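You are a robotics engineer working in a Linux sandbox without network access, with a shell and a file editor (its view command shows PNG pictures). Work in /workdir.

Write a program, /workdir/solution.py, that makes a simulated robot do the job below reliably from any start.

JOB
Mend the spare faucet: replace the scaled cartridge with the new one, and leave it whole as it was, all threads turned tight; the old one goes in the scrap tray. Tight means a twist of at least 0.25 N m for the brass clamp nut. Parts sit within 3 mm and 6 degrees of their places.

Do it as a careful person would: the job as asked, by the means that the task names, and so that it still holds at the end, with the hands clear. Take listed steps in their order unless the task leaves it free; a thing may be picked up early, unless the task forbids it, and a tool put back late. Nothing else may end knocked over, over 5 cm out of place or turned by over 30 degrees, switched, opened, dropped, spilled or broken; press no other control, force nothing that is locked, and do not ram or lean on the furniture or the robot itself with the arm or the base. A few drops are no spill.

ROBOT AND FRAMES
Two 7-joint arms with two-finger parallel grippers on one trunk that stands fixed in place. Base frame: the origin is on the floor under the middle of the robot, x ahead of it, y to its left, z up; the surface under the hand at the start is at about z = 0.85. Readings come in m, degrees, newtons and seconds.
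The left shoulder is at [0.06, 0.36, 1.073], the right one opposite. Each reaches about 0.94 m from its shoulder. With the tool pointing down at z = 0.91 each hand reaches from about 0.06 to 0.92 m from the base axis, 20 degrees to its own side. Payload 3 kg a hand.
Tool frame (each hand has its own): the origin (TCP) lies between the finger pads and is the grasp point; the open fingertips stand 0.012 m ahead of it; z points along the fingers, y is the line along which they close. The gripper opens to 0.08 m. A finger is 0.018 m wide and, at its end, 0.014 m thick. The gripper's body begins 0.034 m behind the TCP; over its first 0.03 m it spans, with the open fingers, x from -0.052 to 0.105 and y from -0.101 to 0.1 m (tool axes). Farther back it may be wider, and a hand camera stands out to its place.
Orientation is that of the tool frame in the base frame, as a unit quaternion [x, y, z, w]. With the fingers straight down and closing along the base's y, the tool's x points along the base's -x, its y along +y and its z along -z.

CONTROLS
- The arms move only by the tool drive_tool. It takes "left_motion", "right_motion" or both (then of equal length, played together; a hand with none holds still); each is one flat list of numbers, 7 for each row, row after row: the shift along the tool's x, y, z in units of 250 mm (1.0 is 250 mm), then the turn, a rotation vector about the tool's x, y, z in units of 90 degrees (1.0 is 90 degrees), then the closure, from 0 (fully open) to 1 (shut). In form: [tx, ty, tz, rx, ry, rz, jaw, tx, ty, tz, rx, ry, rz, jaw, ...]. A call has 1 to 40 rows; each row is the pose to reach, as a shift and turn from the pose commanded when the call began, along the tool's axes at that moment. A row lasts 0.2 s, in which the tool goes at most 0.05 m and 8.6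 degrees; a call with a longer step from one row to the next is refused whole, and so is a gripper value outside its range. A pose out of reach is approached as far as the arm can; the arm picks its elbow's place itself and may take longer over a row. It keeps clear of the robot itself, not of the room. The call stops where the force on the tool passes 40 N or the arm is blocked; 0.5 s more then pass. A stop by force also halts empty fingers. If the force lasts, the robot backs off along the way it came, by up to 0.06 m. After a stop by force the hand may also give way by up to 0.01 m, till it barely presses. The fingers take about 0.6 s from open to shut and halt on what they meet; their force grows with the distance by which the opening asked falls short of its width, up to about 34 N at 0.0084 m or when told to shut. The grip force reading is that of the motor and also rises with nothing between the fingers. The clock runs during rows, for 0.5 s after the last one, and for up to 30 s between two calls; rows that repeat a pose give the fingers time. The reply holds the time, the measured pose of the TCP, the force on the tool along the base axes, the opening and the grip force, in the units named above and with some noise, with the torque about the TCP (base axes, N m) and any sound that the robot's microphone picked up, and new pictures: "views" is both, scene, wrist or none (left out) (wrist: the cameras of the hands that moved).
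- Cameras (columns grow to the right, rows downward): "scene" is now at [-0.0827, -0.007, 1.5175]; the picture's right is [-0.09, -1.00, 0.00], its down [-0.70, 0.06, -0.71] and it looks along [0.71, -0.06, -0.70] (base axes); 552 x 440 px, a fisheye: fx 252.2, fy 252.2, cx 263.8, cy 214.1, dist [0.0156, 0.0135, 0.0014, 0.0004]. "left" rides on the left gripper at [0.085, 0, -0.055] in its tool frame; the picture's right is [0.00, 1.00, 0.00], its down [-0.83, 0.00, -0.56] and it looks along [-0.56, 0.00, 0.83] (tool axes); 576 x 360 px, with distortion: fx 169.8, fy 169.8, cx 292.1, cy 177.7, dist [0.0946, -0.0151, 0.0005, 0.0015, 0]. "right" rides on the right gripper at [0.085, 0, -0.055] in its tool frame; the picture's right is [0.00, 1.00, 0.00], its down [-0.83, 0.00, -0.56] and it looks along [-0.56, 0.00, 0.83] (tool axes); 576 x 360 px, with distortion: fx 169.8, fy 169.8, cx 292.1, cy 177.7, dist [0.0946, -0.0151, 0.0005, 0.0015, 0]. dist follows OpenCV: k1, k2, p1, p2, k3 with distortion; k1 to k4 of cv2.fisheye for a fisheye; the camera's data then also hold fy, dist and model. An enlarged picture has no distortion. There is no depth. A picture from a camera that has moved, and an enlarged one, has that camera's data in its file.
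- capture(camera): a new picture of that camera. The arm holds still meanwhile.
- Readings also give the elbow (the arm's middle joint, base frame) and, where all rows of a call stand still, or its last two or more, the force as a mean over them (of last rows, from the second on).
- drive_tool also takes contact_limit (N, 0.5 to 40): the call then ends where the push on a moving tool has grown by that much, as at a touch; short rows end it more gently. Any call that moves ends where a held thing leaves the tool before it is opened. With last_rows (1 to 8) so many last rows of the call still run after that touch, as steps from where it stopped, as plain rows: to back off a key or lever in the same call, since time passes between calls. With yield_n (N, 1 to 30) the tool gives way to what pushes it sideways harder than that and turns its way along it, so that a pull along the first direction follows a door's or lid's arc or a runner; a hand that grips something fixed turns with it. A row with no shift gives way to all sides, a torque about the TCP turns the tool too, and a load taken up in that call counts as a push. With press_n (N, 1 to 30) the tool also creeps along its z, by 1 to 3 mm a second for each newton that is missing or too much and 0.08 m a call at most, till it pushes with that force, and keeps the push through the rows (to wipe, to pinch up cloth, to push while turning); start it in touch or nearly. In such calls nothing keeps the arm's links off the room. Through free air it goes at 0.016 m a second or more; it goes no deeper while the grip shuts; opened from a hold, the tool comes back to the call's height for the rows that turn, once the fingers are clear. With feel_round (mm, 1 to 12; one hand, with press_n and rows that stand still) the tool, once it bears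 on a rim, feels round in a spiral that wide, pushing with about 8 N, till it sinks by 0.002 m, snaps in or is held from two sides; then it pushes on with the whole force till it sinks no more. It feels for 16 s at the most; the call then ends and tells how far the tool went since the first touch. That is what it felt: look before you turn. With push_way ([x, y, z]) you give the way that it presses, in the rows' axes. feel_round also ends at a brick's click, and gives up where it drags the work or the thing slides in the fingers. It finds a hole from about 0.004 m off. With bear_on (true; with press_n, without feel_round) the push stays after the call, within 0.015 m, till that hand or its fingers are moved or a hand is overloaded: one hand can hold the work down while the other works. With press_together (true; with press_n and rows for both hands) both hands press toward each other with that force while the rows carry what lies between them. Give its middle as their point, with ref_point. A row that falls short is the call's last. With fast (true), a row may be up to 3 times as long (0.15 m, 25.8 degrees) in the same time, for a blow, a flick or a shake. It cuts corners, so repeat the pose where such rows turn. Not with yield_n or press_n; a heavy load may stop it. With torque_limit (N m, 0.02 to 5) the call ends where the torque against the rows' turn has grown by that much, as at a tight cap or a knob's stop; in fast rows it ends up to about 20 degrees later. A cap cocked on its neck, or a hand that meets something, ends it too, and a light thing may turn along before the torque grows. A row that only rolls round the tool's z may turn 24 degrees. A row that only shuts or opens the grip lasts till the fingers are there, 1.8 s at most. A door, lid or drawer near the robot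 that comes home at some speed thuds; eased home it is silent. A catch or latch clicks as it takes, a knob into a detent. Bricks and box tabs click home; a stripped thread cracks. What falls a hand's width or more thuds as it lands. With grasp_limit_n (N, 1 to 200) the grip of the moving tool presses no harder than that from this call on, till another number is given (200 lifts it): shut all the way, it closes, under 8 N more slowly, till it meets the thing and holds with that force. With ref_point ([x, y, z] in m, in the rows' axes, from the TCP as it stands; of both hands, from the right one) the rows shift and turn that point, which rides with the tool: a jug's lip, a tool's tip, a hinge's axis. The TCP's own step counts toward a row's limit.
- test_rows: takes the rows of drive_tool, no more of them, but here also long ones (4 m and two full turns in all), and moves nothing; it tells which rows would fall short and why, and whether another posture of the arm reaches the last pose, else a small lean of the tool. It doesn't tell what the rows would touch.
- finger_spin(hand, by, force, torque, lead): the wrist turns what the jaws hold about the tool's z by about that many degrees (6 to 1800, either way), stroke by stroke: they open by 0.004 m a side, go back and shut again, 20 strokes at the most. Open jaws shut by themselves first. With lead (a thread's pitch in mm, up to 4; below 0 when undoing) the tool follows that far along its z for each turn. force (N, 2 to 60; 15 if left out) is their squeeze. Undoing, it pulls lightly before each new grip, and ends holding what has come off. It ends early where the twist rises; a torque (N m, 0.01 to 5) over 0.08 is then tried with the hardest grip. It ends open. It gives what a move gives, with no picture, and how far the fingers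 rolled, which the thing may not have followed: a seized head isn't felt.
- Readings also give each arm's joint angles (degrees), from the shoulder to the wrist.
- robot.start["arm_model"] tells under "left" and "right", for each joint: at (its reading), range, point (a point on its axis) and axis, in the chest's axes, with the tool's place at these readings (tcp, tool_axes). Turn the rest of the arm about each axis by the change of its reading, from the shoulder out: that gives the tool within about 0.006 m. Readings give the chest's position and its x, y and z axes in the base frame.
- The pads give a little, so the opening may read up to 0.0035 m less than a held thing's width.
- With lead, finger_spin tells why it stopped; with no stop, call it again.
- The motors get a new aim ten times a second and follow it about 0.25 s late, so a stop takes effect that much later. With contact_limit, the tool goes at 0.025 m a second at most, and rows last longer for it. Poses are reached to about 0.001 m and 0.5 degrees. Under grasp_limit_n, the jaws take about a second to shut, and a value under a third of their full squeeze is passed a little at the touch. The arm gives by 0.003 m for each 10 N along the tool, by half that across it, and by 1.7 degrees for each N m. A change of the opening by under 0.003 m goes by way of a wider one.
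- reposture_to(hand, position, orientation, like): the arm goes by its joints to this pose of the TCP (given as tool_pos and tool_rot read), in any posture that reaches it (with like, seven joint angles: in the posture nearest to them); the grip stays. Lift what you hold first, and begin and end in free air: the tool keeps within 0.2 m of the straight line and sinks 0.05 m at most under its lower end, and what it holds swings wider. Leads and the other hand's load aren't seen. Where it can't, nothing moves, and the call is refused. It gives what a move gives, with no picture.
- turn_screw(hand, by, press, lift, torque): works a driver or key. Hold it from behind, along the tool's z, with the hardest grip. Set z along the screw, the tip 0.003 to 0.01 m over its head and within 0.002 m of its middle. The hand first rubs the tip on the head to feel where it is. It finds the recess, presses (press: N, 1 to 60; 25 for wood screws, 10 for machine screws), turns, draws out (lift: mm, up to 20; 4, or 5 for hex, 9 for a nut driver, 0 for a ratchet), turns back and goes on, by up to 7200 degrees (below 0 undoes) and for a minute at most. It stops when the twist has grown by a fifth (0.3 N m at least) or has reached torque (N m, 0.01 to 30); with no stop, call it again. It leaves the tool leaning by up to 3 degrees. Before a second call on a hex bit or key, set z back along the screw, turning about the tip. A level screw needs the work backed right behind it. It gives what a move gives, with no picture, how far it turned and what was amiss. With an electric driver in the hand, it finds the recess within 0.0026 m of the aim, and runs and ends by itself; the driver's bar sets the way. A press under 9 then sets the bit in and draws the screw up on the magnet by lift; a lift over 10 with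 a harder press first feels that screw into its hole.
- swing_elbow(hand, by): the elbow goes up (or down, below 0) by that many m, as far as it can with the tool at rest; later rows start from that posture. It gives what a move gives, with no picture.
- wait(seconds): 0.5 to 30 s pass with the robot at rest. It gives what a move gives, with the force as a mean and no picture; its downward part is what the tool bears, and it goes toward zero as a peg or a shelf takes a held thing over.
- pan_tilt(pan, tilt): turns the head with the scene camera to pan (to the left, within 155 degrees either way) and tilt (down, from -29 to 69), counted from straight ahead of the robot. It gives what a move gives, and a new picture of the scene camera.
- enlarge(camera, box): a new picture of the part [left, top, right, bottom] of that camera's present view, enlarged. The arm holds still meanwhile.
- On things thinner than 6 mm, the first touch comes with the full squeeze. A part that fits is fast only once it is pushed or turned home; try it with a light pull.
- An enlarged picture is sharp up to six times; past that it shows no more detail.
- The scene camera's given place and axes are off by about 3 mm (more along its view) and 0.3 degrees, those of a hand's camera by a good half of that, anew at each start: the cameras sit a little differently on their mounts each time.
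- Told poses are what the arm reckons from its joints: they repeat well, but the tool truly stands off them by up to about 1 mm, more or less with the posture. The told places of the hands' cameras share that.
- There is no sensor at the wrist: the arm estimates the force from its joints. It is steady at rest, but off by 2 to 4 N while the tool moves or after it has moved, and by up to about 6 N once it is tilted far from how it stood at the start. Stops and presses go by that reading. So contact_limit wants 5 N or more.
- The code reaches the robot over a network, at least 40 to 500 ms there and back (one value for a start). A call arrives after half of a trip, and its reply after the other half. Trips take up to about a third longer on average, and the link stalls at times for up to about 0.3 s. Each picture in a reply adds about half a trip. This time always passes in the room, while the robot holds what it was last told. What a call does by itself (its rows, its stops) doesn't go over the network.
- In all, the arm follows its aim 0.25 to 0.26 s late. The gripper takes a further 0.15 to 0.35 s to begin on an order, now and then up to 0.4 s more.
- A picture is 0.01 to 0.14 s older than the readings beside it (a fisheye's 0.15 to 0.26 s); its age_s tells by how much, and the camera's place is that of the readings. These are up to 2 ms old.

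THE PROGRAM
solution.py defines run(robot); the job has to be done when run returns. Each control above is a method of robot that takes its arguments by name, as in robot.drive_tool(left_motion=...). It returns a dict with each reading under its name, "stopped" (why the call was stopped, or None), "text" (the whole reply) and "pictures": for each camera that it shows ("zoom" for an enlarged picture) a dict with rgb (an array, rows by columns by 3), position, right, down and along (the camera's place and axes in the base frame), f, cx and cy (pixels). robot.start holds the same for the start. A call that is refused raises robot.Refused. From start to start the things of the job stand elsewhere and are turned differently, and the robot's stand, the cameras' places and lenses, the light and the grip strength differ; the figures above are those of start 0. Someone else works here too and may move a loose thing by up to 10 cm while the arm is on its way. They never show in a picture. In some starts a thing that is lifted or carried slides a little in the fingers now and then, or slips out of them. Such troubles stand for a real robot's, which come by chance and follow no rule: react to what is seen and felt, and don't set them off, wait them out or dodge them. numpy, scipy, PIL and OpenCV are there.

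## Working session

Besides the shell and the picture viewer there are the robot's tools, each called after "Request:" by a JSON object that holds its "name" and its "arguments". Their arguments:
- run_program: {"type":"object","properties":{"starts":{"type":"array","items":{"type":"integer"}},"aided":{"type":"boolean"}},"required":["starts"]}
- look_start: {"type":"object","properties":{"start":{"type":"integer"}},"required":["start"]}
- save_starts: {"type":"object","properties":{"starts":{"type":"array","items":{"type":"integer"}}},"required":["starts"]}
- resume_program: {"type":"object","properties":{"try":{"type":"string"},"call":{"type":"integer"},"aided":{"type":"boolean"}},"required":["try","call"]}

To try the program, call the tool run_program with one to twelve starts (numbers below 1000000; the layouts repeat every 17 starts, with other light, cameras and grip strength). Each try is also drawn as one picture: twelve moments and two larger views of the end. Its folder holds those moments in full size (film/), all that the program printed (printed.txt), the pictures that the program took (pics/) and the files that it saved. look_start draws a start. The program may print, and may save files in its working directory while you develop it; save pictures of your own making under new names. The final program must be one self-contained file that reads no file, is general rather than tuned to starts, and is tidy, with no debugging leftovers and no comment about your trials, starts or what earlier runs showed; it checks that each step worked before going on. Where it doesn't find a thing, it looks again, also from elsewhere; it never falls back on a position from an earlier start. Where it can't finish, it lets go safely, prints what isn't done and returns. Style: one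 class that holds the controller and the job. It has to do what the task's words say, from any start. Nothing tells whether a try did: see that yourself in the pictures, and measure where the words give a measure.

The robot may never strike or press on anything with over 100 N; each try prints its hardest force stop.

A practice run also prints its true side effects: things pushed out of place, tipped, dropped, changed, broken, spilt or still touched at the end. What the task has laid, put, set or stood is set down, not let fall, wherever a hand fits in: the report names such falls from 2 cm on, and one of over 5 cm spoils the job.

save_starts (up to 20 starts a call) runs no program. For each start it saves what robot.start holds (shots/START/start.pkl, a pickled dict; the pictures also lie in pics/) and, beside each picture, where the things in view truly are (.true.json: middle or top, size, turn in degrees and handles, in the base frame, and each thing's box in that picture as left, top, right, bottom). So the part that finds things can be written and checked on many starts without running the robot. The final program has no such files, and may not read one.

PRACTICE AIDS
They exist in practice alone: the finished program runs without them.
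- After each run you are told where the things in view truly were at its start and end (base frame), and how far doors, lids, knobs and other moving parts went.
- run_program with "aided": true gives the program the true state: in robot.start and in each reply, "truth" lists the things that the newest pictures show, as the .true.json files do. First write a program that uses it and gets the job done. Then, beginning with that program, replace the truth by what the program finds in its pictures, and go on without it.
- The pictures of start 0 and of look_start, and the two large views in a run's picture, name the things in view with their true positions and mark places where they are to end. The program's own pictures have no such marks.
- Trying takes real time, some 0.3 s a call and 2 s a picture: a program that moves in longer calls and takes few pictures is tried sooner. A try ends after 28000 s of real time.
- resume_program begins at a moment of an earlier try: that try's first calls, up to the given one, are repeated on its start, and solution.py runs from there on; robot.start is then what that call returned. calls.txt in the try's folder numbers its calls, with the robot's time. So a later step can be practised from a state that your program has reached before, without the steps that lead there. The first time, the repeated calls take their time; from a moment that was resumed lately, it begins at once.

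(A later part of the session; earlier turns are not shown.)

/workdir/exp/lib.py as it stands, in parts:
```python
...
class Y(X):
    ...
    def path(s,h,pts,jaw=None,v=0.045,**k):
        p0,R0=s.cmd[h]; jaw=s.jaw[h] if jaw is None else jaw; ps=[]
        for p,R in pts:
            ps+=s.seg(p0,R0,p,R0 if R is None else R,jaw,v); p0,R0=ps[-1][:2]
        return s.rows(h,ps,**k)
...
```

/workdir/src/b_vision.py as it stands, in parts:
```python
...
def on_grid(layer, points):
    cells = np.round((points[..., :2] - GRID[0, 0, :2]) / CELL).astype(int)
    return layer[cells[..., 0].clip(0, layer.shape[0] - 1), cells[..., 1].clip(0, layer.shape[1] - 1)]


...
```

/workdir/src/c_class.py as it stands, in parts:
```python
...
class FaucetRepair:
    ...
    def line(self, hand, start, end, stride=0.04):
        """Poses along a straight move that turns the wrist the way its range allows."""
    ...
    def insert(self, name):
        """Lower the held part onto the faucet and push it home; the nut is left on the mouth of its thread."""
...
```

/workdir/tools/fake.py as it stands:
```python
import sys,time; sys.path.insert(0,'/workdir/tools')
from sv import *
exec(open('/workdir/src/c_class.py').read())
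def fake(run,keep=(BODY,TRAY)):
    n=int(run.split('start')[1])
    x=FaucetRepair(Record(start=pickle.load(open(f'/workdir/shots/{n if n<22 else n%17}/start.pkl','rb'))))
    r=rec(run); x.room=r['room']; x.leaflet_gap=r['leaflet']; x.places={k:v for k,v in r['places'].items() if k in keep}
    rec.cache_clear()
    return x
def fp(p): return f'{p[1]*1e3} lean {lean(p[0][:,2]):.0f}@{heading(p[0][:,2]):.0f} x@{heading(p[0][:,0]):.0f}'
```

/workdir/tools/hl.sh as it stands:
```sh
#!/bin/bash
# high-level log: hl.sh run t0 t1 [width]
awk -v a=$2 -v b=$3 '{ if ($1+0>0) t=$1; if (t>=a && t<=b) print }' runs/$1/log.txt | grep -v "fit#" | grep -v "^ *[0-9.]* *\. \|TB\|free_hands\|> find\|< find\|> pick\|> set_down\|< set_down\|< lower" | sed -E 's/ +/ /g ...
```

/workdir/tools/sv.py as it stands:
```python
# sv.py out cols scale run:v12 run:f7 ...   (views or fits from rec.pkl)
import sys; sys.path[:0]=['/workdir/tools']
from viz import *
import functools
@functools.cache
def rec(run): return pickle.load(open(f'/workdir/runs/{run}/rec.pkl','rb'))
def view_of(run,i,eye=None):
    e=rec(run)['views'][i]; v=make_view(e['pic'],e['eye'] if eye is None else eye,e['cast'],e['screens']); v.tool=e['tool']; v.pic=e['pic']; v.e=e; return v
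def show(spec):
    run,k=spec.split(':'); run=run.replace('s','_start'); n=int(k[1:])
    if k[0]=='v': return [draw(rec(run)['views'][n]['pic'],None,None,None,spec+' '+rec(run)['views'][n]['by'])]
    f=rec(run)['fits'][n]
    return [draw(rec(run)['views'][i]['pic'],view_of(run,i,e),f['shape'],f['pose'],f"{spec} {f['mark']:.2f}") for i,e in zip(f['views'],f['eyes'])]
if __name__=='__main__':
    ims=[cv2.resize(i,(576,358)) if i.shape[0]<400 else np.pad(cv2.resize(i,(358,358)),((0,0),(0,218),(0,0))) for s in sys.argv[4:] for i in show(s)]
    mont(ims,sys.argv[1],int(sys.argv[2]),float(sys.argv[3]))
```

```bash
cd /workdir; ls runs/024_start26; grep -n "MOVED\|INJECT\|RESULT" runs/024_start26/log.txt | cut -c1-170; grep -n "tray" runs/024_start26/log.txt | cut -c1-160
```

```text
calls.txt
film
film.png
log.txt
pics
printed.txt
rec.pkl
solution.py
62: 100.7     INJECT lever
115: 197.7  RESULT ok lever 123
138: 221.3     INJECT chrome cover
243: 346.3  RESULT ok chrome cover 149
288: 414.8     INJECT clamp nut
316: 456.7    MOVED faucet leaflet [0.834, -0.087, 0.983] 0 -> [0.824, -0.116, 0.983] 0
320: 458.9    MOVED faucet leaflet [0.824, -0.116, 0.983] 0 -> [0.833, -0.124, 0.983] 0
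324: 464.0    MOVED faucet leaflet [0.833, -0.124, 0.983] 0 -> [0.843, -0.139, 0.983] 0
381: 530.4  RESULT ok clamp nut 184
403: 554.5    INJECT scaled cartridge
457: 657.4    MOVED scaled cartridge [0.64, -0.202, 0.867] 90 -> [0.64, -0.19, 0.866] 90
458: 657.4    MOVED scrap tray [0.62, -0.19, 0.865] 0 -> [0.602, -0.196, 0.865] 0
460: 659.6    MOVED scrap tray [0.602, -0.196, 0.865] 0 -> [0.586, -0.198, 0.889] 0
468: 664.3    MOVED scrap tray [0.586, -0.199, 0.889] 0 -> [0.62, -0.228, 0.931] 0
472: 668.0    MOVED scrap tray [0.62, -0.228, 0.93] 0 -> [0.623, -0.229, 0.882] 0
474: 671.0    MOVED scrap tray [0.623, -0.229, 0.882] 0 -> [0.624, -0.228, 0.865] 0
485: 680.9  RESULT ok scaled cartridge 150
502: 702.7    INJECT new cartridge
600: 825.0  RESULT ok new cartridge 144
616: 842.5    INJECT clamp nut
705: 973.4  RESULT ok clamp nut 148
723: 992.3    INJECT chrome cover
859:1197.0  RESULT ok chrome cover 224
877:1215.0    INJECT lever
942:1340.8  RESULT ok lever 144
26:  46.2   > find_tray
29:  56.9   < find_tray   cpu 0.2 
458: 657.4    MOVED scrap tray [0.62, -0.19, 0.865] 0 -> [0.602, -0.196, 0.865] 0
460: 659.6    MOVED scrap tray [0.602, -0.196, 0.865] 0 -> [0.586, -0.198, 0.889] 0
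468: 664.3    MOVED scrap tray [0.586, -0.199, 0.889] 0 -> [0.62, -0.228, 0.931] 0
472: 668.0    MOVED scrap tray [0.62, -0.228, 0.93] 0 -> [0.623, -0.229, 0.882] 0
474: 671.0    MOVED scrap tray [0.623, -0.229, 0.882] 0 -> [0.624, -0.228, 0.865] 0
481: 674.1   > find_tray (right, left)
483: 680.9   < find_tray   cpu 0.1 
```

```bash
cd /workdir; grep -n "MOVED\|INJECT\|RESULT\|40 N\|passed" runs/024_start29/log.txt | cut -c1-230
```

```text
62:  96.8     INJECT lever
115: 191.1  RESULT ok lever 122
138: 216.4     INJECT chrome cover
256: 373.7  RESULT ok chrome cover 183
301: 444.7     INJECT clamp nut
354: 512.5  RESULT ok clamp nut 139
376: 535.0    INJECT scaled cartridge
519: 706.5  RESULT FAIL scaled cartridge given up
537: 723.4    INJECT new cartridge
610: 812.5     MOVED cartridge [0.346, 0.046, 0.863] 90 -> [0.343, 0.037, 0.863] 90
626: 833.1    . 376 drive l 10 {'contact_limit': 8} [344.3  35.5 864.3] y-19.6 t15.3 F [-2.2, 0.4, -1.2] Tz 0.12 w 0.0444 0.1 j [32, 4, 12, 155, -44, 10, 67] stopped in row 10 (left hand): the force on the tool passed its limit at
627:stopped in row 10 (left hand): the force on the tool passed its limit at 40 N (the readings are from after the stop); the commanded pose is now the measured one; taking the step up again
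714: 946.7  RESULT ok new cartridge 240
730: 963.2    INJECT clamp nut
819:1092.1  RESULT ok clamp nut 145
837:1110.5    INJECT chrome cover
935:1242.8  RESULT ok chrome cover 151
951:1261.2    INJECT lever
1071:1475.8     MOVED faucet lever [0.403, 0.309, 0.894] 93 -> [0.367, 0.344, 0.864] 90
1107:1534.6     MOVED faucet lever [0.441, 0.319, 0.897] 85 -> [0.402, 0.353, 0.864] 90
1206:1719.4     MOVED faucet lever [0.454, 0.343, 0.88] 28 -> [0.461, 0.36, 0.861] 22
1257:1795.0  RESULT ok lever 552
```

```bash
cd /workdir; sed -n 300,330p runs/024_start26/log.txt | cut -c1-230; echo ...; sed -n 440,485p runs/024_start26/log.txt | cut -c1-230
```

```text
 431.5    fit#48 v[55, 56] 0.79 [609.5  82.1 850. ] lean 0.0@0 x@-115.6
 431.5    fit#49 v[55, 56] 0.47 [609.4  82.  850. ] lean 0.0@0 x@-115.6
 431.5    fit#50 v[55, 56] 0.08 [608.1  86.1 957.1] lean 0.7@-83 x@-115.6
 431.5    hunt#51 v[55, 56] 0.07 [606.3  85.  966.4] lean 26.1@88 x@-118.7
 431.5   < inspect clamp nut   cpu 3.1   TRUE [729. 139. 871.] tilt 90 yaw -58.0 z [0.842, 0.899]
 431.5   > pick clamp nut (left, right)
 431.5    > find clamp nut
 439.1      . 192 drive l 18  [ 549.4   80.2 1200.7] y-0.3 t14.8 F [1.4, 0.4, 1.0] Tz 0.17 w 0.0798 0.1 j [51, 11, -27, 85, 11, 99, 24] 
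 440.4     < suspects clamp nut ([732. 140. 850.], [680. 140. 850.], [648.  20. 850.])  cpu 0.3   TRUE [729. 139. 871.] tilt 90 yaw -58.0 z [0.842, 0.899]
 440.4     > examine clamp nut [732. 140. 850.]
 445.6      . 196 drive l 12  [718.1 138.9 964.6] y-0.2 t0.3 F [0.3, 0.2, 1.4] Tz 0.07 w 0.0798 0.2 j [41, 34, -28, 90, 18, 60, 8] 
 449.2      . 198 drive l 10  [725.1 150.9 964.5] y-60.4 t0.3 F [0.8, -0.6, 0.0] Tz 0.18 w 0.0798 0.0 j [31, 33, -16, 89, 10, 60, -49] 
 449.2      hunt#52 v[59, 60] 0.75 [717.5 131.5 869.6] lean 87.4@33 x@-53.5
 449.2     < examine clamp nut (0.7479, [717.5 131.5 869.6] lean 87.4@33 x@-53.5)  cpu 2.6   TRUE [729. 139. 871.] tilt 90 yaw -58.0 z [0.842, 0.899]
 449.2    < find clamp nut   cpu 2.9   TRUE [729. 139. 871.] tilt 90 yaw -58.0 z [0.842, 0.899]
 449.2    < plan_grasp clamp nut cost=63.3 hand=left tool=[732.5 141.2 875.3] lean 165.2@-78 x@31.1 opening=0.06374 width=0.041  cpu 0.1   TRUE [729. 139. 871.] tilt 90 yaw -58.0 z [0.842, 0.899]
 456.7    MOVED faucet leaflet [0.834, -0.087, 0.983] 0 -> [0.824, -0.116, 0.983] 0
 456.7    . 200 drive l 15  [728.6 157.8 943.5] y-148.4 t14.8 F [2.0, -1.0, 1.0] Tz 0.12 w 0.0639 0.0 j [12, 31, 2, 96, 16, 48, -145] 
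 456.7     fit#53 v[61] 0.91 [718.4 128.4 869.6] lean 88.3@32 x@-55.5
 456.7    < confirm clamp nut True  cpu 0.2   TRUE [731. 136. 871.] tilt 90 yaw -58.0 z [0.842, 0.9]
 458.9    MOVED faucet leaflet [0.824, -0.116, 0.983] 0 -> [0.833, -0.124, 0.983] 0
 458.9    . 202 drive l 3  [731.  146.7 913.8] y-149.2 t15.2 F [-0.1, -1.8, 1.1] Tz 0.03 w 0.0639 0.0 j [12, 34, 3, 96, 17, 45, -146] 
 460.0    . 203 drive l 1  [731.2 147.1 914.3] y-149.3 t15.0 F [-0.2, -1.6, 0.9] Tz -0.03 w 0.0639 0.1 j [13, 34, 3, 96, 17, 45, -145] 
 461.1    . 204 drive l 1  [731.9 148.4 914.1] y-149.3 t15.0 F [0.0, -2.1, 0.4] Tz 0.05 w 0.0639 0.0 j [12, 34, 3, 96, 17, 45, -145] 
 464.0    MOVED faucet leaflet [0.833, -0.124, 0.983] 0 -> [0.843, -0.139, 0.983] 0
 464.0    . 205 drive l 10 {'contact_limit': 8} [733.8 138.6 875.3] y-149.2 t15.2 F [0.5, 0.1, 1.1] Tz 0.19 w 0.0639 0.1 j [13, 38, 4, 95, 17, 41, -146] 
 466.0    . 206 drive l 1  [734.1 137.5 875.7] y-149.2 t15.0 F [1.5, -1.2, 2.6] Tz -0.04 w 0.0408 35.5 j [13, 38, 4, 94, 16, 41, -145] 
 468.4    . 207 drive l 7 {'contact_limit': 12} [734.1 137.9 905.1] y-149.2 t15.0 F [0.7, -1.2, -1.1] Tz -0.16 w 0.0408 35.0 j [13, 36, 4, 94, 16, 44, -144] 
 468.4     fit#54 v[62] 0.89 [719.6 127.8 899.9] lean 90.3@32 x@-58.7
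 468.4    < in_hand True [-17.8   0.1   7.2] lean 85.1@-180 x@102.4 cpu 0.1 
 468.4   < pick clamp nut left  cpu 3.4   TRUE [732. 135. 900.] tilt 91 yaw -58.0 z [0.87, 0.929]
...
 617.4    > examine scaled cartridge [ 616. -176.  850.]
 623.7     . 276 drive l 11  [ 602.8 -180.   963.5] y15.1 t0.0 F [1.8, -0.3, 0.5] Tz 0.09 w 0.0798 0.0 j [50, 48, -8, 63, 6, 70, 57] 
 627.2     . 278 drive l 10  [ 606.7 -166.6  964.5] y-45.1 t0.3 F [1.2, -0.1, -0.6] Tz 0.16 w 0.0798 0.1 j [42, 46, 2, 66, -2, 68, 0] 
 627.2     hunt#73 v[86, 87] 0.67 [ 622.8 -181.3  866.7] lean 94.1@-48 x@44.7
 627.2    < examine scaled cartridge (0.6699, [ 622.8 -181.3  866.7] lean 94.1@-48 x@44.7)  cpu 2.7   TRUE [ 640. -202.  867.] tilt 90 yaw -140.0 z [0.851, 0.882]
 627.2   < find scaled cartridge   cpu 10.9   TRUE [ 640. -202.  867.] tilt 90 yaw -140.0 z [0.851, 0.882]
 627.2   < plan_grasp scaled cartridge cost=342.2 hand=right tool=[ 655.4 -217.8  866.9] lean 180.0@0 x@-78.2 opening=0.05795 width=None  cpu 1.6   TRUE [ 640. -202.  867.] tilt 90 yaw -140.0 z [0.851, 0.882]
 627.2   > pick scaled cartridge (right, left)
 627.2    < plan_grasp scaled cartridge cost=342.2 hand=right tool=[ 655.4 -217.8  866.9] lean 180.0@0 x@-78.2 opening=0.05795 width=None  cpu 1.6   TRUE [ 640. -202.  867.] tilt 90 yaw -140.0 z [0.851, 0.882]
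 639.7    . 280 drive l 25  [ 449.3  449.4 1220.5] y-44.9 t0.3 F [-0.4, 0.0, 0.4] Tz -0.01 w 0.0798 0.1 j [18, -32, -23, 125, -12, 85, -46] 
 644.1    . 281 drive r 16  [ 655.1 -216.1  936.7] y101.9 t0.1 F [-0.1, -0.7, -0.1] Tz 0.12 w 0.0579 0.0 j [31, 21, -19, 112, 9, 48, -94] 
 644.1     fit#74 v[88] 0.70 [ 619.6 -178.8  865.6] lean 93.5@-49 x@43.3
 644.1    < confirm scaled cartridge True  cpu 0.1   TRUE [ 640. -202.  867.] tilt 90 yaw -140.0 z [0.851, 0.882]
 646.4    . 283 drive r 3  [ 650.6 -214.7  907.2] y100.9 t0.5 F [-0.9, 0.3, 1.8] Tz 0.18 w 0.0579 0.0 j [30, 23, -18, 114, 10, 44, -94] 
 647.5    . 284 drive r 1  [ 650.7 -214.4  907.6] y101.0 t0.5 F [-0.8, 0.0, 1.2] Tz 0.17 w 0.0579 0.0 j [30, 23, -18, 114, 10, 44, -94] 
 648.5    . 285 drive r 1  [ 651.9 -215.2  906.5] y100.4 t0.1 F [0.0, 0.0, 1.7] Tz 0.18 w 0.0579 0.1 j [31, 23, -18, 114, 10, 44, -93] 
 651.5    . 286 drive r 10 {'contact_limit': 8} [ 651.2 -215.5  866.5] y100.6 t0.1 F [-0.3, -1.3, 1.6] Tz 0.14 w 0.0579 0.0 j [29, 28, -16, 114, 12, 40, -94] 
 657.4    MOVED scaled cartridge [0.64, -0.202, 0.867] 90 -> [0.64, -0.19, 0.866] 90
 657.4    MOVED scrap tray [0.62, -0.19, 0.865] 0 -> [0.602, -0.196, 0.865] 0
 657.4    . 287 drive r 1  [ 651.3 -215.7  866.7] y100.4 t0.1 F [-0.4, -0.7, 1.4] Tz 0.09 w 0.0147 35.2 j [29, 27, -16, 114, 12, 40, -94] 
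 659.6    MOVED scrap tray [0.602, -0.196, 0.865] 0 -> [0.586, -0.198, 0.889] 0
 659.6    . 288 drive r 6 {'contact_limit': 12} [ 636.7 -215.8  890.8] y100.6 t0.1 F [0.5, -0.2, -1.9] Tz 0.04 w 0.0147 35.0 j [30, 23, -17, 118, 10, 41, -93] 
 659.6     fit#75 v[89] 0.25 [ 605.3 -176.2  894.5] lean 91.3@-49 x@41.6
 659.6     hunt#76 v[89] 0.66 [ 614.2 -163.2  890.2] lean 88.4@-68 x@20.5
 659.6    < in_hand True [-54.9  13.5   1.4] lean 88.3@-169 x@-79.9 cpu 0.9 
 659.6   < pick scaled cartridge right  cpu 2.8   TRUE [ 625. -190.  891.] tilt 90 yaw -157.0 z [0.873, 0.908]
 659.6   < plan_set_down ([ 620. -190.  854.], 180, 100)  cpu 0.0 
 659.6   > lower right [ 620. -190.  854.] 180 100
 664.3    MOVED scrap tray [0.586, -0.199, 0.889] 0 -> [0.62, -0.228, 0.931] 0
 664.3    . 290 drive r 12  [ 643.  -182.3  932.2] y179.9 t0.4 F [-1.0, -2.1, -1.4] Tz 0.18 w 0.0144 34.7 j [22, 20, -6, 113, 2, 47, -164] 
 664.3     fit#77 v[90] 0.61 [ 585.5 -193.9  928.8] lean 87.9@11 x@99.7
 664.3    < in_hand True [-57.8  13.3   3.7] lean 87.8@-168 x@-80.1 cpu 0.1 
 668.0    MOVED scrap tray [0.62, -0.228, 0.93] 0 -> [0.623, -0.229, 0.882] 0
 668.0    . 292 drive r 10 {'contact_limit': 10} [ 646.3 -183.   883.3] y179.8 t0.4 F [-1.7, -0.8, 0.0] Tz 0.23 w 0.0144 35.1 j [23, 25, -6, 114, 4, 41, -165] 
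 671.0    MOVED scrap tray [0.623, -0.229, 0.882] 0 -> [0.624, -0.228, 0.865] 0
 671.0    . 293 drive r 15 {'contact_limit': 5} [ 646.8 -182.8  866.7] y179.8 t0.3 F [-0.1, 0.1, 0.5] Tz 0.13 w 0.0144 34.9 j [23, 27, -6, 113, 4, 40, -165] stopped in row 11 (right hand): the force on the tool changed by as much 
 672.4    . 294 drive r 1  [ 646.8 -182.7  866.7] y179.8 t0.3 F [0.0, -0.2, 0.4] Tz 0.12 w 0.0324 0.1 j [23, 27, -6, 113, 4, 40, -165] 
 674.1    . 295 drive r 4  [ 646.  -182.4  936.8] y179.8 t0.3 F [-0.5, 0.0, -1.2] Tz 0.07 w 0.0324 0.1 j [22, 20, -6, 112, 2, 48, -164] 
 674.1     fit#78 v[91] 0.63 [ 590.8 -198.7  862.8] lean 88.3@16 x@104.2
 674.1    < confirm scaled cartridge True  cpu 0.1   TRUE [ 619. -189.  866.] tilt 90 yaw -75.0 z [0.849, 0.884]
 674.1   < lower   cpu 0.3 
 674.1   > find_tray (right, left)
 680.9    . 297 drive r 22  [ 571.6 -205.5 1050.2] y16.8 t0.2 F [1.7, 0.1, -0.6] Tz 0.09 w 0.0801 0.1 j [32, -1, -15, 123, 0, 58, 0] 
 680.9   < find_tray   cpu 0.1 
 680.9  < scrap scaled cartridge True  cpu 18.6   TRUE [ 619. -189.  866.] tilt 90 yaw -75.0 z [0.849, 0.884]
 680.9  RESULT ok scaled cartridge 150
```

```bash
cd /workdir; sed -n 595,632p runs/024_start29/log.txt | cut -c1-250
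```

```text
 793.6    . 358 drive l 10 {'contact_limit': 8} [561.4 365.2 866.4] y-23.5 t15.1 F [-0.1, 0.2, 0.6] Tz 0.0 w 0.0451 0.2 j [-27, 20, 28, 126, -19, 52, -9] 
 795.6    . 359 drive l 1  [561.4 365.2 866.6] y-23.5 t15.0 F [-0.2, 0.0, 0.2] Tz -0.06 w 0.0234 37.6 j [-27, 20, 28, 126, -19, 52, -9] 
 797.9    . 360 drive l 7 {'contact_limit': 12} [561.3 365.7 896.2] y-23.5 t15.0 F [-2.4, 0.4, -1.5] Tz 0.12 w 0.0234 37.7 j [-28, 16, 30, 126, -16, 56, -11] 
 797.9     fit#98 v[113] 0.73 [592.1 352.3 891. ] lean 90.4@157 x@66.9
 797.9    < in_hand True [-33.6  -0.1  -3.7] lean 105.4@-180 x@87.3 cpu 0.1 
 797.9   < pick new cartridge left  cpu 0.6   TRUE [563. 365. 892.] tilt 90 yaw 67.0 z [0.876, 0.908]
 797.9   > set_down left
 797.9    < plan_set_down ([344.  40. 850.], -20, 100)  cpu 0.0 
 797.9    > lower left [344.  40. 850.] -20 100
 802.8     . 362 drive l 16  [341.7  40.9 933.5] y-20.4 t5.6 F [-2.0, 0.6, 0.3] Tz -0.05 w 0.0234 38.5 j [-7, -10, 56, 147, 15, 45, 16] 
 802.8      fit#99 v[114] 0.72 [374.7  28.7 932. ] lean 99.1@160 x@68.2
 802.8     < in_hand True [-34.9  -0.1  -1.8] lean 104.7@-180 x@87.4 cpu 0.1 
 806.3     . 364 drive l 10 {'contact_limit': 10} [339.7  41.7 884. ] y-20.4 t4.8 F [-1.0, 0.2, 0.9] Tz 0.11 w 0.0234 37.8 j [-10, 2, 58, 149, 2, 34, 26] 
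 809.5     . 365 drive l 17 {'contact_limit': 5} [340.2  42.  866.6] y-20.4 t4.8 F [-0.5, -0.1, 1.7] Tz 0.01 w 0.0234 38.0 j [-8, 6, 55, 149, -6, 32, 31] stopped in row 11 (left hand): the force on the tool changed by as much as was asked; the comman
 810.8     . 366 drive l 1  [340.1  42.  866.6] y-20.4 t5.0 F [-0.1, 0.1, 0.2] Tz 0.01 w 0.0416 0.0 j [-8, 6, 55, 149, -5, 32, 31] 
 812.5     MOVED cartridge [0.346, 0.046, 0.863] 90 -> [0.343, 0.037, 0.863] 90
 812.5     . 367 drive l 4  [345.5  39.2 936.4] y-20.4 t4.8 F [-3.5, 0.6, -2.3] Tz -0.1 w 0.0416 0.0 j [-7, -10, 56, 146, 15, 44, 16] 
 812.5      fit#100 v[115] 0.47 [367.9  27.6 865.5] lean 99.8@161 x@68.8
 812.5     < confirm new cartridge True  cpu 0.1   TRUE [343.  37. 863.] tilt 90 yaw 70.0 z [0.845, 0.88]
 812.5    < lower   cpu 0.3 
 812.5   < set_down   cpu 0.3 
 812.5   > pick new cartridge (left, right)
 812.5    < plan_grasp new cartridge cost=63.27 hand=left tool=[337.7  38.1 864.3] lean 165.0@-19 x@160.9 opening=0.0448 width=0.0248  cpu 0.1   TRUE [343.  37. 863.] tilt 90 yaw 70.0 z [0.845, 0.88]
 818.0    . 369 drive l 19  [ 447.8  450.  1220.8] y-44.9 t0.3 F [-2.5, 0.2, -1.5] Tz 0.1 w 0.0444 0.0 j [-15, -29, 2, 126, 1, 83, -59] 
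 820.6    . 370 repos l 0 {'hand': 'left', 'position': [0.4478, 0.45, 1.2208], 'orientation': [0.382, 0.924, 0.002, -0.001], 'like': [0.8, -10.3, -3.9, 102.8, -0.7, 87.4, -3.1]} [ 448.3  449.5 1220.9] y-44.9 t0.4 F [-0.7, 0.7, 1.3] Tz -0.1 w 0.0444 0
 825.5    . 371 drive l 20  [320.2  43.6 932.7] y-19.2 t14.9 F [-3.3, 1.1, -0.7] Tz -0.15 w 0.0444 0.1 j [40, -14, 11, 161, -15, 20, 46] 
 825.5     fit#101 v[116] 0.46 [374.6  25.2 865.5] lean 99.5@161 x@68.5
 825.5    < confirm new cartridge True  cpu 0.1   TRUE [343.  37. 863.] tilt 90 yaw 70.0 z [0.845, 0.88]
 827.7    . 373 drive l 3  [334.3  38.7 904.1] y-19.3 t14.9 F [-1.4, -0.1, -0.4] Tz 0.06 w 0.0444 0.1 j [36, -6, 13, 159, -23, 15, 51] 
 828.9    . 374 drive l 1  [334.4  39.  903.9] y-19.3 t14.9 F [-0.8, 0.0, -0.3] Tz 0.04 w 0.0444 0.1 j [36, -6, 13, 159, -23, 15, 51] 
 830.0    . 375 drive l 1  [334.1  39.1 902.7] y-19.6 t15.3 F [-1.4, 0.3, -0.1] Tz 0.04 w 0.0444 0.1 j [35, -6, 13, 159, -25, 14, 52] 
 833.1    . 376 drive l 10 {'contact_limit': 8} [344.3  35.5 864.3] y-19.6 t15.3 F [-2.2, 0.4, -1.2] Tz 0.12 w 0.0444 0.1 j [32, 4, 12, 155, -44, 10, 67] stopped in row 10 (left hand): the force on the tool passed its limit at 40 N (the readings are 
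stopped in row 10 (left hand): the force on the tool passed its limit at 40 N (the readings are from after the stop); the commanded pose is now the measured one; taking the step up again
 833.1  > free_hands <bound method traced.<locals>.f of <<run_path>.Dev object at 0x7f78b0ad1be0>>
 835.2   . 377 drive l 6  [326.5  41.5 931.9] y-19.6 t15.3 F [-2.6, -0.4, -1.6] Tz 0.04 w 0.0444 0.1 j [38, -12, 13, 161, -16, 19, 46] 
 835.2  < free_hands   cpu 0.0 
 835.2  > put_on new cartridge
 835.2   > inspect new cartridge
```

```bash
cd /workdir; python3 - <<'E'
import pickle,sys,numpy as np
sys.path.insert(0,'tools')
import os; os.chdir('tools')
from fake import *
r=rec('024_start26')
for i in (0,1,57,58,59,60,61,62):
    v=r['views'][i]; print(i,v['t'],v['by'],v['cam'],v['truth'].get('faucet leaflet'))
E
python3 tools/sv.py v/a.png 3 0.9 024s26:v57 024s26:v58 024s26:v59 024s26:v60 024s26:v61 024s26:v62
```

```text
0 8.6 overview scene {'name': 'faucet leaflet', 'centre': [0.834, -0.087, 0.983], 'size': [0.42, 0.193, 0.265], 'yaw': -86.0, 'tilt': 0, 'foot_top_z': [0.85, 1.115]}
1 8.6 overview left {'name': 'faucet leaflet', 'centre': [0.834, -0.087, 0.983], 'size': [0.42, 0.193, 0.265], 'yaw': -86.0, 'tilt': 0, 'foot_top_z': [0.85, 1.115]}
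57 440.4 overview scene {'name': 'faucet leaflet', 'centre': [0.834, -0.087, 0.983], 'size': [0.42, 0.193, 0.265], 'yaw': -86.0, 'tilt': 0, 'foot_top_z': [0.85, 1.115]}
58 440.4 overview left {'name': 'faucet leaflet', 'centre': [0.834, -0.087, 0.983], 'size': [0.42, 0.193, 0.265], 'yaw': -86.0, 'tilt': 0, 'foot_top_z': [0.85, 1.115]}
59 445.6 examine left {'name': 'faucet leaflet', 'centre': [0.834, -0.087, 0.983], 'size': [0.42, 0.193, 0.265], 'yaw': -86.0, 'tilt': 0, 'foot_top_z': [0.85, 1.115]}
60 449.2 examine left {'name': 'faucet leaflet', 'centre': [0.834, -0.087, 0.983], 'size': [0.42, 0.193, 0.265], 'yaw': -86.0, 'tilt': 0, 'foot_top_z': [0.85, 1.115]}
61 456.7 confirm left {'name': 'faucet leaflet', 'centre': [0.824, -0.116, 0.983], 'size': [0.42, 0.193, 0.265], 'yaw': -84.0, 'tilt': 0, 'foot_top_z': [0.85, 1.115]}
62 468.4 in_hand left {'name': 'faucet leaflet', 'centre': [0.843, -0.14, 0.983], 'size': [0.42, 0.193, 0.265], 'yaw': -87.0, 'tilt': 0, 'foot_top_z': [0.85, 1.115]}
```

View /workdir/v/a.png

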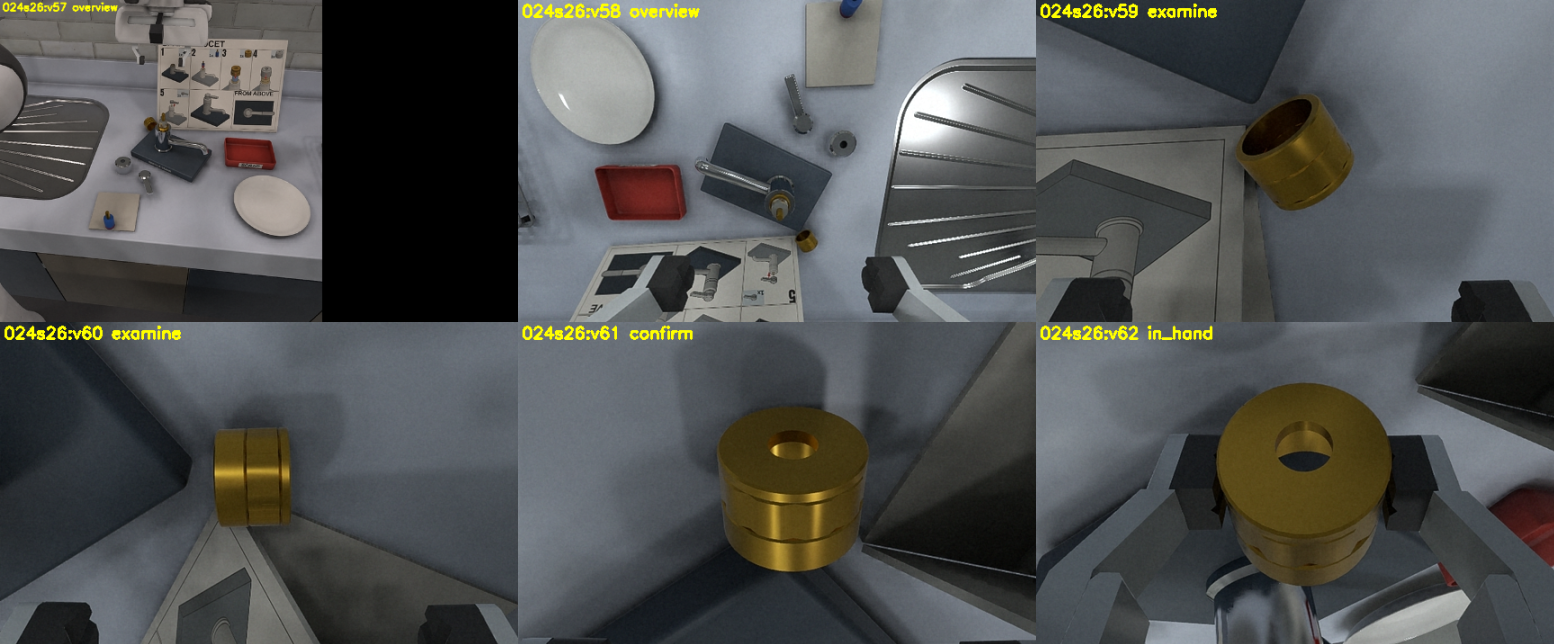

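```bash
cd /workdir/tools; python3 - <<'E'
from fake import *
import cv2
r=rec('024_start26')
v=r['views'][57]; p=v['pic']; print(p['rgb'].shape)
img=p['rgb'].copy()
A=np.array([p[k] for k in('right','down','along')]); e=np.array(p['position'])
def pr(P):
    s=(np.array(P)-e)@A.T; return (int(p['cx']+p['f']*s[0]/s[2]),int(p['cy']+p['f']*s[1]/s[2]))
c=np.array([.834,-.087,0]); yaw=np.radians(-86); u=np.array([np.cos(yaw),np.sin(yaw),0]); w=np.array([-u[1],u[0],0])
for d,col in ((0,(0,255,0)),(.0965,(255,0,0)),(-.0965,(0,0,255))):
    cv2.line(img,pr(c+u*.21+w*d+[0,0,1.115]),pr(c-u*.21+w*d+[0,0,1.115]),col,1)
cv2.line(img,pr(c+u*.21-w*.0965+[0,0,.85]),pr(c-u*.21-w*.0965+[0,0,.85]),(255,255,0),1)
cv2.imwrite('../v/a.png',cv2.resize(img[:,:,::-1],None,fx=1.6,fy=1.6))
E
```

```text
(552, 552, 3)
```

View /workdir/v/a.png

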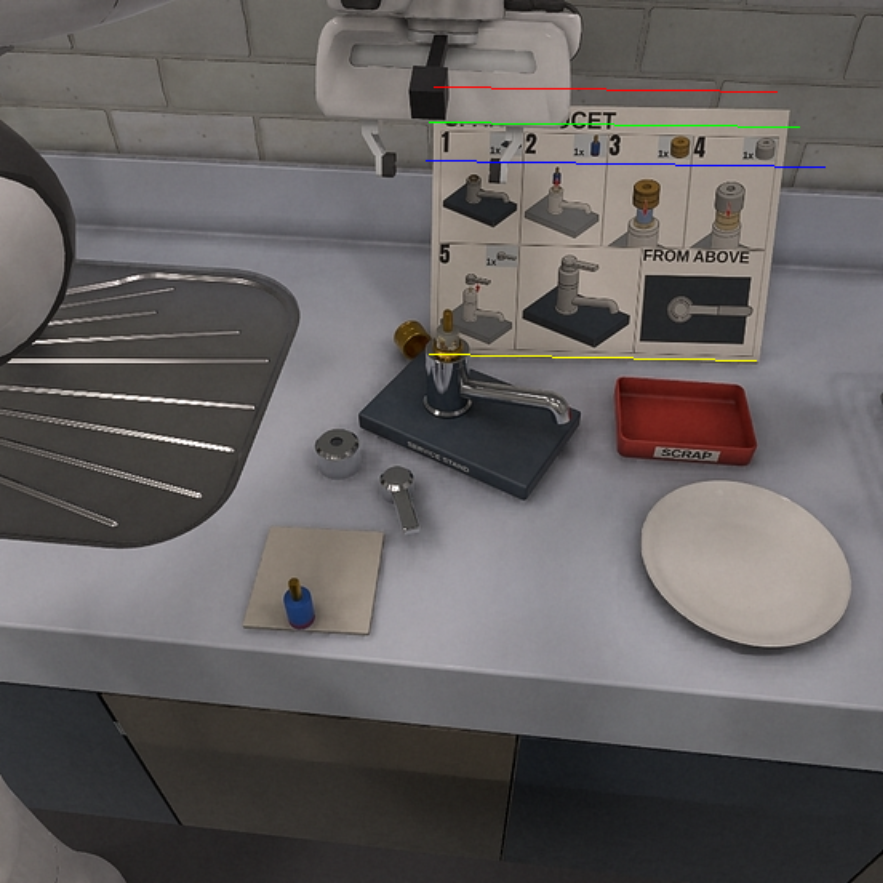

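```bash
cd /workdir/tools; cat fake.py; python3 - <<'E'
from fake import *
import cv2
r=rec('024_start26')
L=r['leaflet']
np.set_printoptions(linewidth=200,precision=0,suppress=True)
ys=np.arange(0.06,0.2,0.012)
print('    ',ys*1e3)
for x in np.arange(.70,.88,.02):
    print(round(x*1e3),on_grid(L,np.array([[x,y,0] for y in ys]))*1e3)
E
```

```text
import sys,time; sys.path.insert(0,'/workdir/tools')
from sv import *
exec(open('/workdir/src/c_class.py').read())
def fake(run,keep=(BODY,TRAY)):
    n=int(run.split('start')[1])
    x=FaucetRepair(Record(start=pickle.load(open(f'/workdir/shots/{n if n<22 else n%17}/start.pkl','rb'))))
    r=rec(run); x.room=r['room']; x.leaflet_gap=r['leaflet']; x.places={k:v for k,v in r['places'].items() if k in keep}
    rec.cache_clear()
    return x
def fp(p): return f'{p[1]*1e3} lean {lean(p[0][:,2]):.0f}@{heading(p[0][:,2]):.0f} x@{heading(p[0][:,0]):.0f}'
     [ 60.  72.  84.  96. 108. 120. 132. 144. 156. 168. 180. 192.]
700 [ 32.  34.  40.  48.  57.  66.  76.  87.  97. 108. 118. 128.]
720 [ 12.  17.  26.  35.  46.  57.  67.  78.  87.  97. 108. 118.]
740 [-12.   6.  17.  26.  37.  46.  57.  67.  78.  88.  99. 109.]
760 [-32. -12.   6.  17.  26.  38.  48.  58.  69.  78.  88.  99.]
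780 [-52. -32. -12.   8.  18.  28.  38.  48.  58.  70.  79.  90.]
800 [-72. -52. -32.  -8.   8.  18.  29.  39.  49.  58.  70.  79.]
820 [-92. -72. -52. -28.  -8.   9.  18.  29.  39.  50.  61.  70.]
840 [-112.  -92.  -72.  -48.  -28.   -8.    9.   20.   30.   42.   53.   65.]
860 [-132. -112.  -92.  -68.  -48.  -28.    4.   13.   25.   37.   49.   61.]
880 [-152. -132. -112.  -88.  -68.  -48.  -20.   12.   23.   34.   46.   58.]
```

```bash
cd /workdir; tools/hl.sh 024_start29 720 950 190 | grep -v "^ *[0-9.]* *> " | head -70
```

```text
 721.0 < in_hand True [ 0.4 -0.2 31.9] lean 1.8@-2 x@65.1 
 721.0 < pick new left TRUE [425. 196. 916.] tilt 0 yaw -169.0
 723.4 INJECT new cartridge
the new slipped out of the fingers; taking the step up again
 736.7 hunt#91 v[102, 103] 0.01 [601.5 176.1 973.1] lean 96.6@140 x@-134.5
 736.7 < inspect new TRUE [484. 228. 863.] tilt 90 yaw -14.0
 744.7 < suspects new ([480. 216. 850.], [436. 192. 850.], [716. 192. 850.], [484. 268. 850.]) TRUE [484. 228. 863.] tilt 90 yaw -14.0
 753.2 hunt#92 v[106, 107] 0.60 [476.1 198.8 868.1] lean 95.5@75 x@-16.9
 753.2 < examine new (0.599, [476.1 198.8 868.1] lean 95.5@75 x@-16.9) TRUE [484. 228. 863.] tilt 90 yaw -14.0
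 753.2 < plan_grasp new cost=314.9 hand=left tool=[483.9 227.7 867.5] lean 180.0@0 x@179.9 opening=0.08 width=None TRUE [484. 228. 863.] tilt 90 yaw -14.0
 759.8 < confirm new True TRUE [484. 228. 863.] tilt 90 yaw -14.0
 769.4 < in_hand True [ 8.3 -28.6 1. ] lean 94.1@75 x@-16.5 
 769.4 < pick new left TRUE [484. 228. 893.] tilt 90 yaw -14.0
 769.4 < plan_set_down ([560. 364. 850.], 80, 100) 
 773.5 < in_hand True [ 5.2 -28.2 4.1] lean 92.5@74 x@-16.3 
 782.9 < confirm new True TRUE [564. 365. 863.] tilt 90 yaw 67.0
 782.9 < plan_grasp new cost=88.34 hand=left tool=[561.7 367.1 866.1] lean 165.0@155 x@154.9 opening=0.0448 width=0.0248 TRUE [564. 365. 863.] tilt 90 yaw 67.0
 788.6 < confirm new True TRUE [564. 365. 863.] tilt 90 yaw 67.0
 797.9 < in_hand True [-33.6 -0.1 -3.7] lean 105.4@-180 x@87.3 
 797.9 < pick new left TRUE [563. 365. 892.] tilt 90 yaw 67.0
 797.9 < plan_set_down ([344. 40. 850.], -20, 100) 
 802.8 < in_hand True [-34.9 -0.1 -1.8] lean 104.7@-180 x@87.4 
 812.5 MOVED [0.346, 0.046, 0.863] 90 -> [0.343, 0.037, 0.863] 90
 812.5 < confirm new True TRUE [343. 37. 863.] tilt 90 yaw 70.0
 812.5 < plan_grasp new cost=63.27 hand=left tool=[337.7 38.1 864.3] lean 165.0@-19 x@160.9 opening=0.0448 width=0.0248 TRUE [343. 37. 863.] tilt 90 yaw 70.0
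 825.5 < confirm new True TRUE [343. 37. 863.] tilt 90 yaw 70.0
stopped in row 10 (left hand): the force on the tool passed its limit at 40 N (the readings are from after the stop); the commanded pose is now the measured one; taking the step up again
 844.3 hunt#105 v[117, 118] 0.01 [572.7 244. 984.7] lean 106.5@-100 x@34.7
 844.3 < inspect new TRUE [343. 37. 863.] tilt 90 yaw 70.0
 852.2 < suspects new ([348. 32. 850.], [716. 196. 850.], [424. 192. 850.], [396. 16. 850.]) TRUE [343. 37. 863.] tilt 90 yaw 70.0
 860.9 hunt#106 v[121, 122] 0.65 [370.6 26.4 863.2] lean 90.8@161 x@72.9
 860.9 < examine new (0.6525, [370.6 26.4 863.2] lean 90.8@161 x@72.9) TRUE [343. 37. 863.] tilt 90 yaw 70.0
 860.9 < plan_grasp new cost=154.3 hand=left tool=[324.4 42.7 867.4] lean 165.0@-19 x@160.6 opening=0.0298 width=0.0097 TRUE [343. 37. 863.] tilt 90 yaw 70.0
 867.7 < confirm new True TRUE [343. 37. 863.] tilt 90 yaw 70.0
 876.8 hunt#109 v[124] 0.58 [371.4 26.1 892.6] lean 90.4@160 x@71.6
 876.8 < in_hand True [-45.8 -0.3 17.2] lean 75.4@180 x@52.2 
 876.8 < pick new left TRUE [343. 36. 892.] tilt 90 yaw 70.0
 876.8 < plan_set_down ([464. 364. 850.], 0, 0) 
 882.8 < in_hand True [-45.6 -0.4 18.5] lean 74.1@180 x@49.8 
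 892.5 < confirm new True TRUE [465. 364. 880.] tilt 0 yaw 144.0
 892.5 < plan_grasp new cost=0.6799 hand=left tool=[466.2 364.2 882.4] lean 179.7@-163 x@107.4 opening=0.0448 width=0.0248 TRUE [465. 364. 880.] tilt 0 yaw 144.0
 898.5 < confirm new True TRUE [465. 364. 880.] tilt 0 yaw 144.0
 908.1 < in_hand True [ 0.5 -0.3 33.2] lean 0.0@5 x@96.6 
 908.1 < pick new left TRUE [465. 365. 909.] tilt 0 yaw 144.0
 911.8 < in_hand True [ 0.5 -0.4 33.7] lean 2.0@3 x@96.6 
 937.9 < insert new TRUE [566. 205. 977.] tilt 0 yaw 121.0
 946.7 < inspect new [566.1 203.8 947. ] lean 0.2@78 x@-90.7 TRUE [566. 205. 977.] tilt 0 yaw 121.0
 946.7 < is_home new True TRUE [566. 205. 977.] tilt 0 yaw 121.0
 946.7 < put_on new True TRUE [566. 205. 977.] tilt 0 yaw 121.0
 946.7 RESULT ok new 240
 946.7 < plan_grasp nut cost=0.09048 hand=left tool=[524.8 3.7 868. ] lean 179.9@9 x@98.5 opening=0.06142 width=0.041 TRUE [525. 4. 864.] tilt 0 yaw -93.0
```

```bash
cd /workdir; tools/hl.sh 024_start29 1260 1800 170 | grep -v "^ *[0-9.]* *> " | grep -v "suspects\|< find\|< lower\|< set_down\|< pick\|free_hands" | head -90
```

```text
1261.2 INJECT lever
the lever slipped out of the fingers; taking the step up again
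1274.4 hunt#157 v[171, 172] 0.34 [536.6 164.6 992.3] lean 93.1@-0 x@88.0
1274.4 < inspect lever TRUE [422. 247. 863.] tilt 174 yaw 153.0
1302.8 hunt#158 v[175, 176] 0.88 [452.3 233.3 877.3] lean 172.1@-169 x@154.6
1302.8 < examine lever (0.8767, [452.3 233.3 877.3] lean 172.1@-169 x@154.6) TRUE [422. 247. 863.] tilt 174 yaw 153.0
1302.8 < plan_grasp lever cost=146.4 hand=left tool=[450.2 232.9 868. ] lean 169.6@-26 x@170.4 opening=0.05631 width=0.0357 TRUE [422. 247. 863.] tilt 174 yaw 153.0
1324.5 < confirm lever True TRUE [422. 247. 863.] tilt 174 yaw 153.0
1333.8 < in_hand True [-3.7 -0.4 -8.5] lean 163.0@179 x@163.3 
1333.8 < plan_set_down ([428. 292. 850.], 80, 110) 
1339.6 < in_hand True [-3.6 -0.3 -8.5] lean 162.9@-180 x@164.5 
1349.4 < confirm lever False TRUE [409. 249. 866.] tilt 172 yaw -114.0
1371.3 hunt#163 v[183, 184] 0.84 [422.7 278.8 877.9] lean 171.1@-121 x@-114.2
1371.3 < examine lever (0.8396, [422.7 278.8 877.9] lean 171.1@-121 x@-114.2) TRUE [409. 249. 866.] tilt 172 yaw -114.0
1371.3 < plan_grasp lever cost=132.2 hand=left tool=[421.5 276.8 868. ] lean 160.0@69 x@-114.8 opening=0.05594 width=0.0357 TRUE [409. 249. 866.] tilt 172 yaw -114.0
1391.0 < confirm lever True TRUE [409. 249. 866.] tilt 172 yaw -114.0
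1400.5 < in_hand True [-5.9 -0.3 -8.6] lean 151.9@-180 x@179.8 
1400.5 < plan_set_down ([428. 304. 850.], 80, 100) 
1404.7 < in_hand True [-5.4 -0.1 -8.9] lean 151.8@-179 x@180.0 
1414.5 < confirm lever False TRUE [407. 252. 866.] tilt 172 yaw -112.0
1430.0 hunt#168 v[191, 192] 0.85 [419.6 283.1 877.8] lean 172.2@-115 x@-111.8
1430.0 < examine lever (0.8458, [419.6 283.1 877.8] lean 172.2@-115 x@-111.8) TRUE [407. 252. 866.] tilt 172 yaw -112.0
1430.0 < plan_grasp lever cost=133.2 hand=left tool=[418.8 281.2 867.6] lean 160.0@69 x@-112.0 opening=0.05579 width=0.0357 TRUE [407. 252. 866.] tilt 172 yaw -112.0
1450.5 < confirm lever True TRUE [407. 252. 866.] tilt 172 yaw -112.0
1460.0 hunt#171 v[194] 0.59 [419.9 282.6 908.3] lean 173.6@-102 x@-113.0
1460.0 < in_hand True [-9.4 0.3 -7.3] lean 153.1@180 x@-179.8 
1460.0 < plan_set_down ([428. 304. 850.], 80, 100) 
1465.7 < in_hand True [-5.7 -0.2 -9.2] lean 153.1@180 x@179.6 
1475.8 MOVED faucet lever [0.403, 0.309, 0.894] 93 -> [0.367, 0.344, 0.864] 90
1475.8 < confirm lever False TRUE [367. 344. 864.] tilt 90 yaw 146.0
1491.4 hunt#174 v[199, 200] 0.74 [402.2 339.4 867.7] lean 90.0@-124 x@146.1
1491.4 < examine lever (0.7385, [402.2 339.4 867.7] lean 90.0@-124 x@146.1) TRUE [367. 344. 864.] tilt 90 yaw 146.0
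1491.4 < plan_grasp lever cost=237.8 hand=left tool=[395. 328.7 867.7] lean 170.0@146 x@146.1 opening=0.0463 width=0.026 TRUE [367. 344. 864.] tilt 90 yaw 146.0
1515.4 < confirm lever True TRUE [367. 344. 864.] tilt 90 yaw 146.0
1524.8 < in_hand True [-0.5 12.7 0.6] lean 90.3@-90 x@-179.8 
1524.8 < plan_set_down ([428. 328. 850.], -40, 90) 
1527.5 hunt#178 v[203] 0.38 [443.5 346.4 936.4] lean 81.1@-140 x@128.1
1527.5 < in_hand False [-0.5 12.7 0.6] lean 90.3@-90 x@-179.8 
1534.6 MOVED faucet lever [0.441, 0.319, 0.897] 85 -> [0.402, 0.353, 0.864] 90
1534.6 < confirm lever False TRUE [402. 353. 864.] tilt 90 yaw 135.0
1550.2 hunt#180 v[207, 208] 0.70 [436.3 342.9 867.8] lean 90.0@-135 x@135.1
1550.2 < examine lever (0.6976, [436.3 342.9 867.8] lean 90.0@-135 x@135.1) TRUE [402. 353. 864.] tilt 90 yaw 135.0
1550.2 < plan_grasp lever cost=197.9 hand=left tool=[374. 369.1 867.4] lean 165.0@148 x@143.8 opening=0.02897 width=0.0088 TRUE [402. 353. 864.] tilt 90 yaw 135.0
1574.1 < confirm lever True TRUE [402. 353. 864.] tilt 90 yaw 135.0
1583.0 hunt#183 v[210] 0.77 [440.1 355.4 871.4] lean 88.8@-125 x@144.8
1583.0 < in_hand True [-66.2 28.6 8.5] lean 89.5@-89 x@-179.0 
1583.0 < plan_set_down ([428. 328. 850.], 80, 90) 
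1590.0 < in_hand True [-62.1 28.8 6.8] lean 90.1@-89 x@-179.4 
1601.1 < confirm lever True TRUE [430. 293. 864.] tilt 90 yaw -109.0
1601.1 < plan_grasp lever cost=182.5 hand=left tool=[431.3 262.5 853.3] lean 169.9@73 x@-97.3 opening=0.02903 width=0.0088 TRUE [430. 293. 864.] tilt 90 yaw -109.0
1604.3 < confirm lever True TRUE [430. 293. 864.] tilt 90 yaw -109.0
the fingers met something on their way in; taking the step up again
1629.7 hunt#190 v[214, 215] 0.37 [ 534.4 201.4 1017.3] lean 105.8@0 x@-94.8
1629.7 < inspect lever TRUE [430. 293. 864.] tilt 90 yaw -109.0
1661.1 hunt#191 v[218, 219] 0.71 [424.9 326.9 868.1] lean 90.9@-18 x@-108.5
1661.1 < examine lever (0.7133, [424.9 326.9 868.1] lean 90.9@-18 x@-108.5) TRUE [430. 293. 864.] tilt 90 yaw -109.0
1661.1 < plan_grasp lever cost=168.9 hand=left tool=[429.2 259.8 865.5] lean 160.0@80 x@-99.4 opening=0.02881 width=0.0088 TRUE [430. 293. 864.] tilt 90 yaw -109.0
1686.4 < confirm lever True TRUE [430. 293. 864.] tilt 90 yaw -109.0
1697.7 hunt#194 v[221] 0.62 [424.2 334.7 875.5] lean 83.9@-10 x@-98.5
1697.7 < in_hand True [-61.5 17.7 43.3] lean 84.5@-88 x@-178.8 
1697.7 < plan_set_down ([428. 316. 850.], -100, 38) 
1707.3 hunt#196 v[222] 0.63 [448.2 314.6 917. ] lean 43.5@171 x@84.4
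1707.3 < in_hand True [-60.4 29.8 41.5] lean 90.0@-89 x@-179.0 
1719.4 MOVED faucet lever [0.454, 0.343, 0.88] 28 -> [0.461, 0.36, 0.861] 22
1719.4 < confirm lever False TRUE [461. 360. 861.] tilt 22 yaw 65.0
1735.2 hunt#198 v[226, 227] 0.74 [448.7 326.9 856.5] lean 21.8@90 x@63.8
1735.2 < examine lever (0.743, [448.7 326.9 856.5] lean 21.8@90 x@63.8) TRUE [461. 360. 861.] tilt 22 yaw 65.0
1735.2 < plan_grasp lever cost=8.861 hand=left tool=[448.8 332.6 873.8] lean 158.3@-90 x@-116.1 opening=0.05661 width=0.0357 TRUE [461. 360. 861.] tilt 22 yaw 65.0
1758.3 < confirm lever True TRUE [461. 360. 861.] tilt 22 yaw 65.0
1767.2 < in_hand True [-1.2 -0.2 19.1] lean 0.0@-23 x@0.4 
1773.8 < in_hand True [-1.2 -0.2 19.1] lean 0.0@-87 x@0.6 
1786.6 < insert lever TRUE [ 565. 173. 1009.] tilt 0 yaw -91.0
1795.0 < inspect lever [566. 204.3 992.6] lean 0.4@146 x@-91.3 TRUE [ 565. 173. 1009.] tilt 0 yaw -91.0
1795.0 < is_home lever True TRUE [ 565. 173. 1009.] tilt 0 yaw -91.0
1795.0 < put_on lever True TRUE [ 565. 173. 1009.] tilt 0 yaw -91.0
1795.0 RESULT ok lever 552
```

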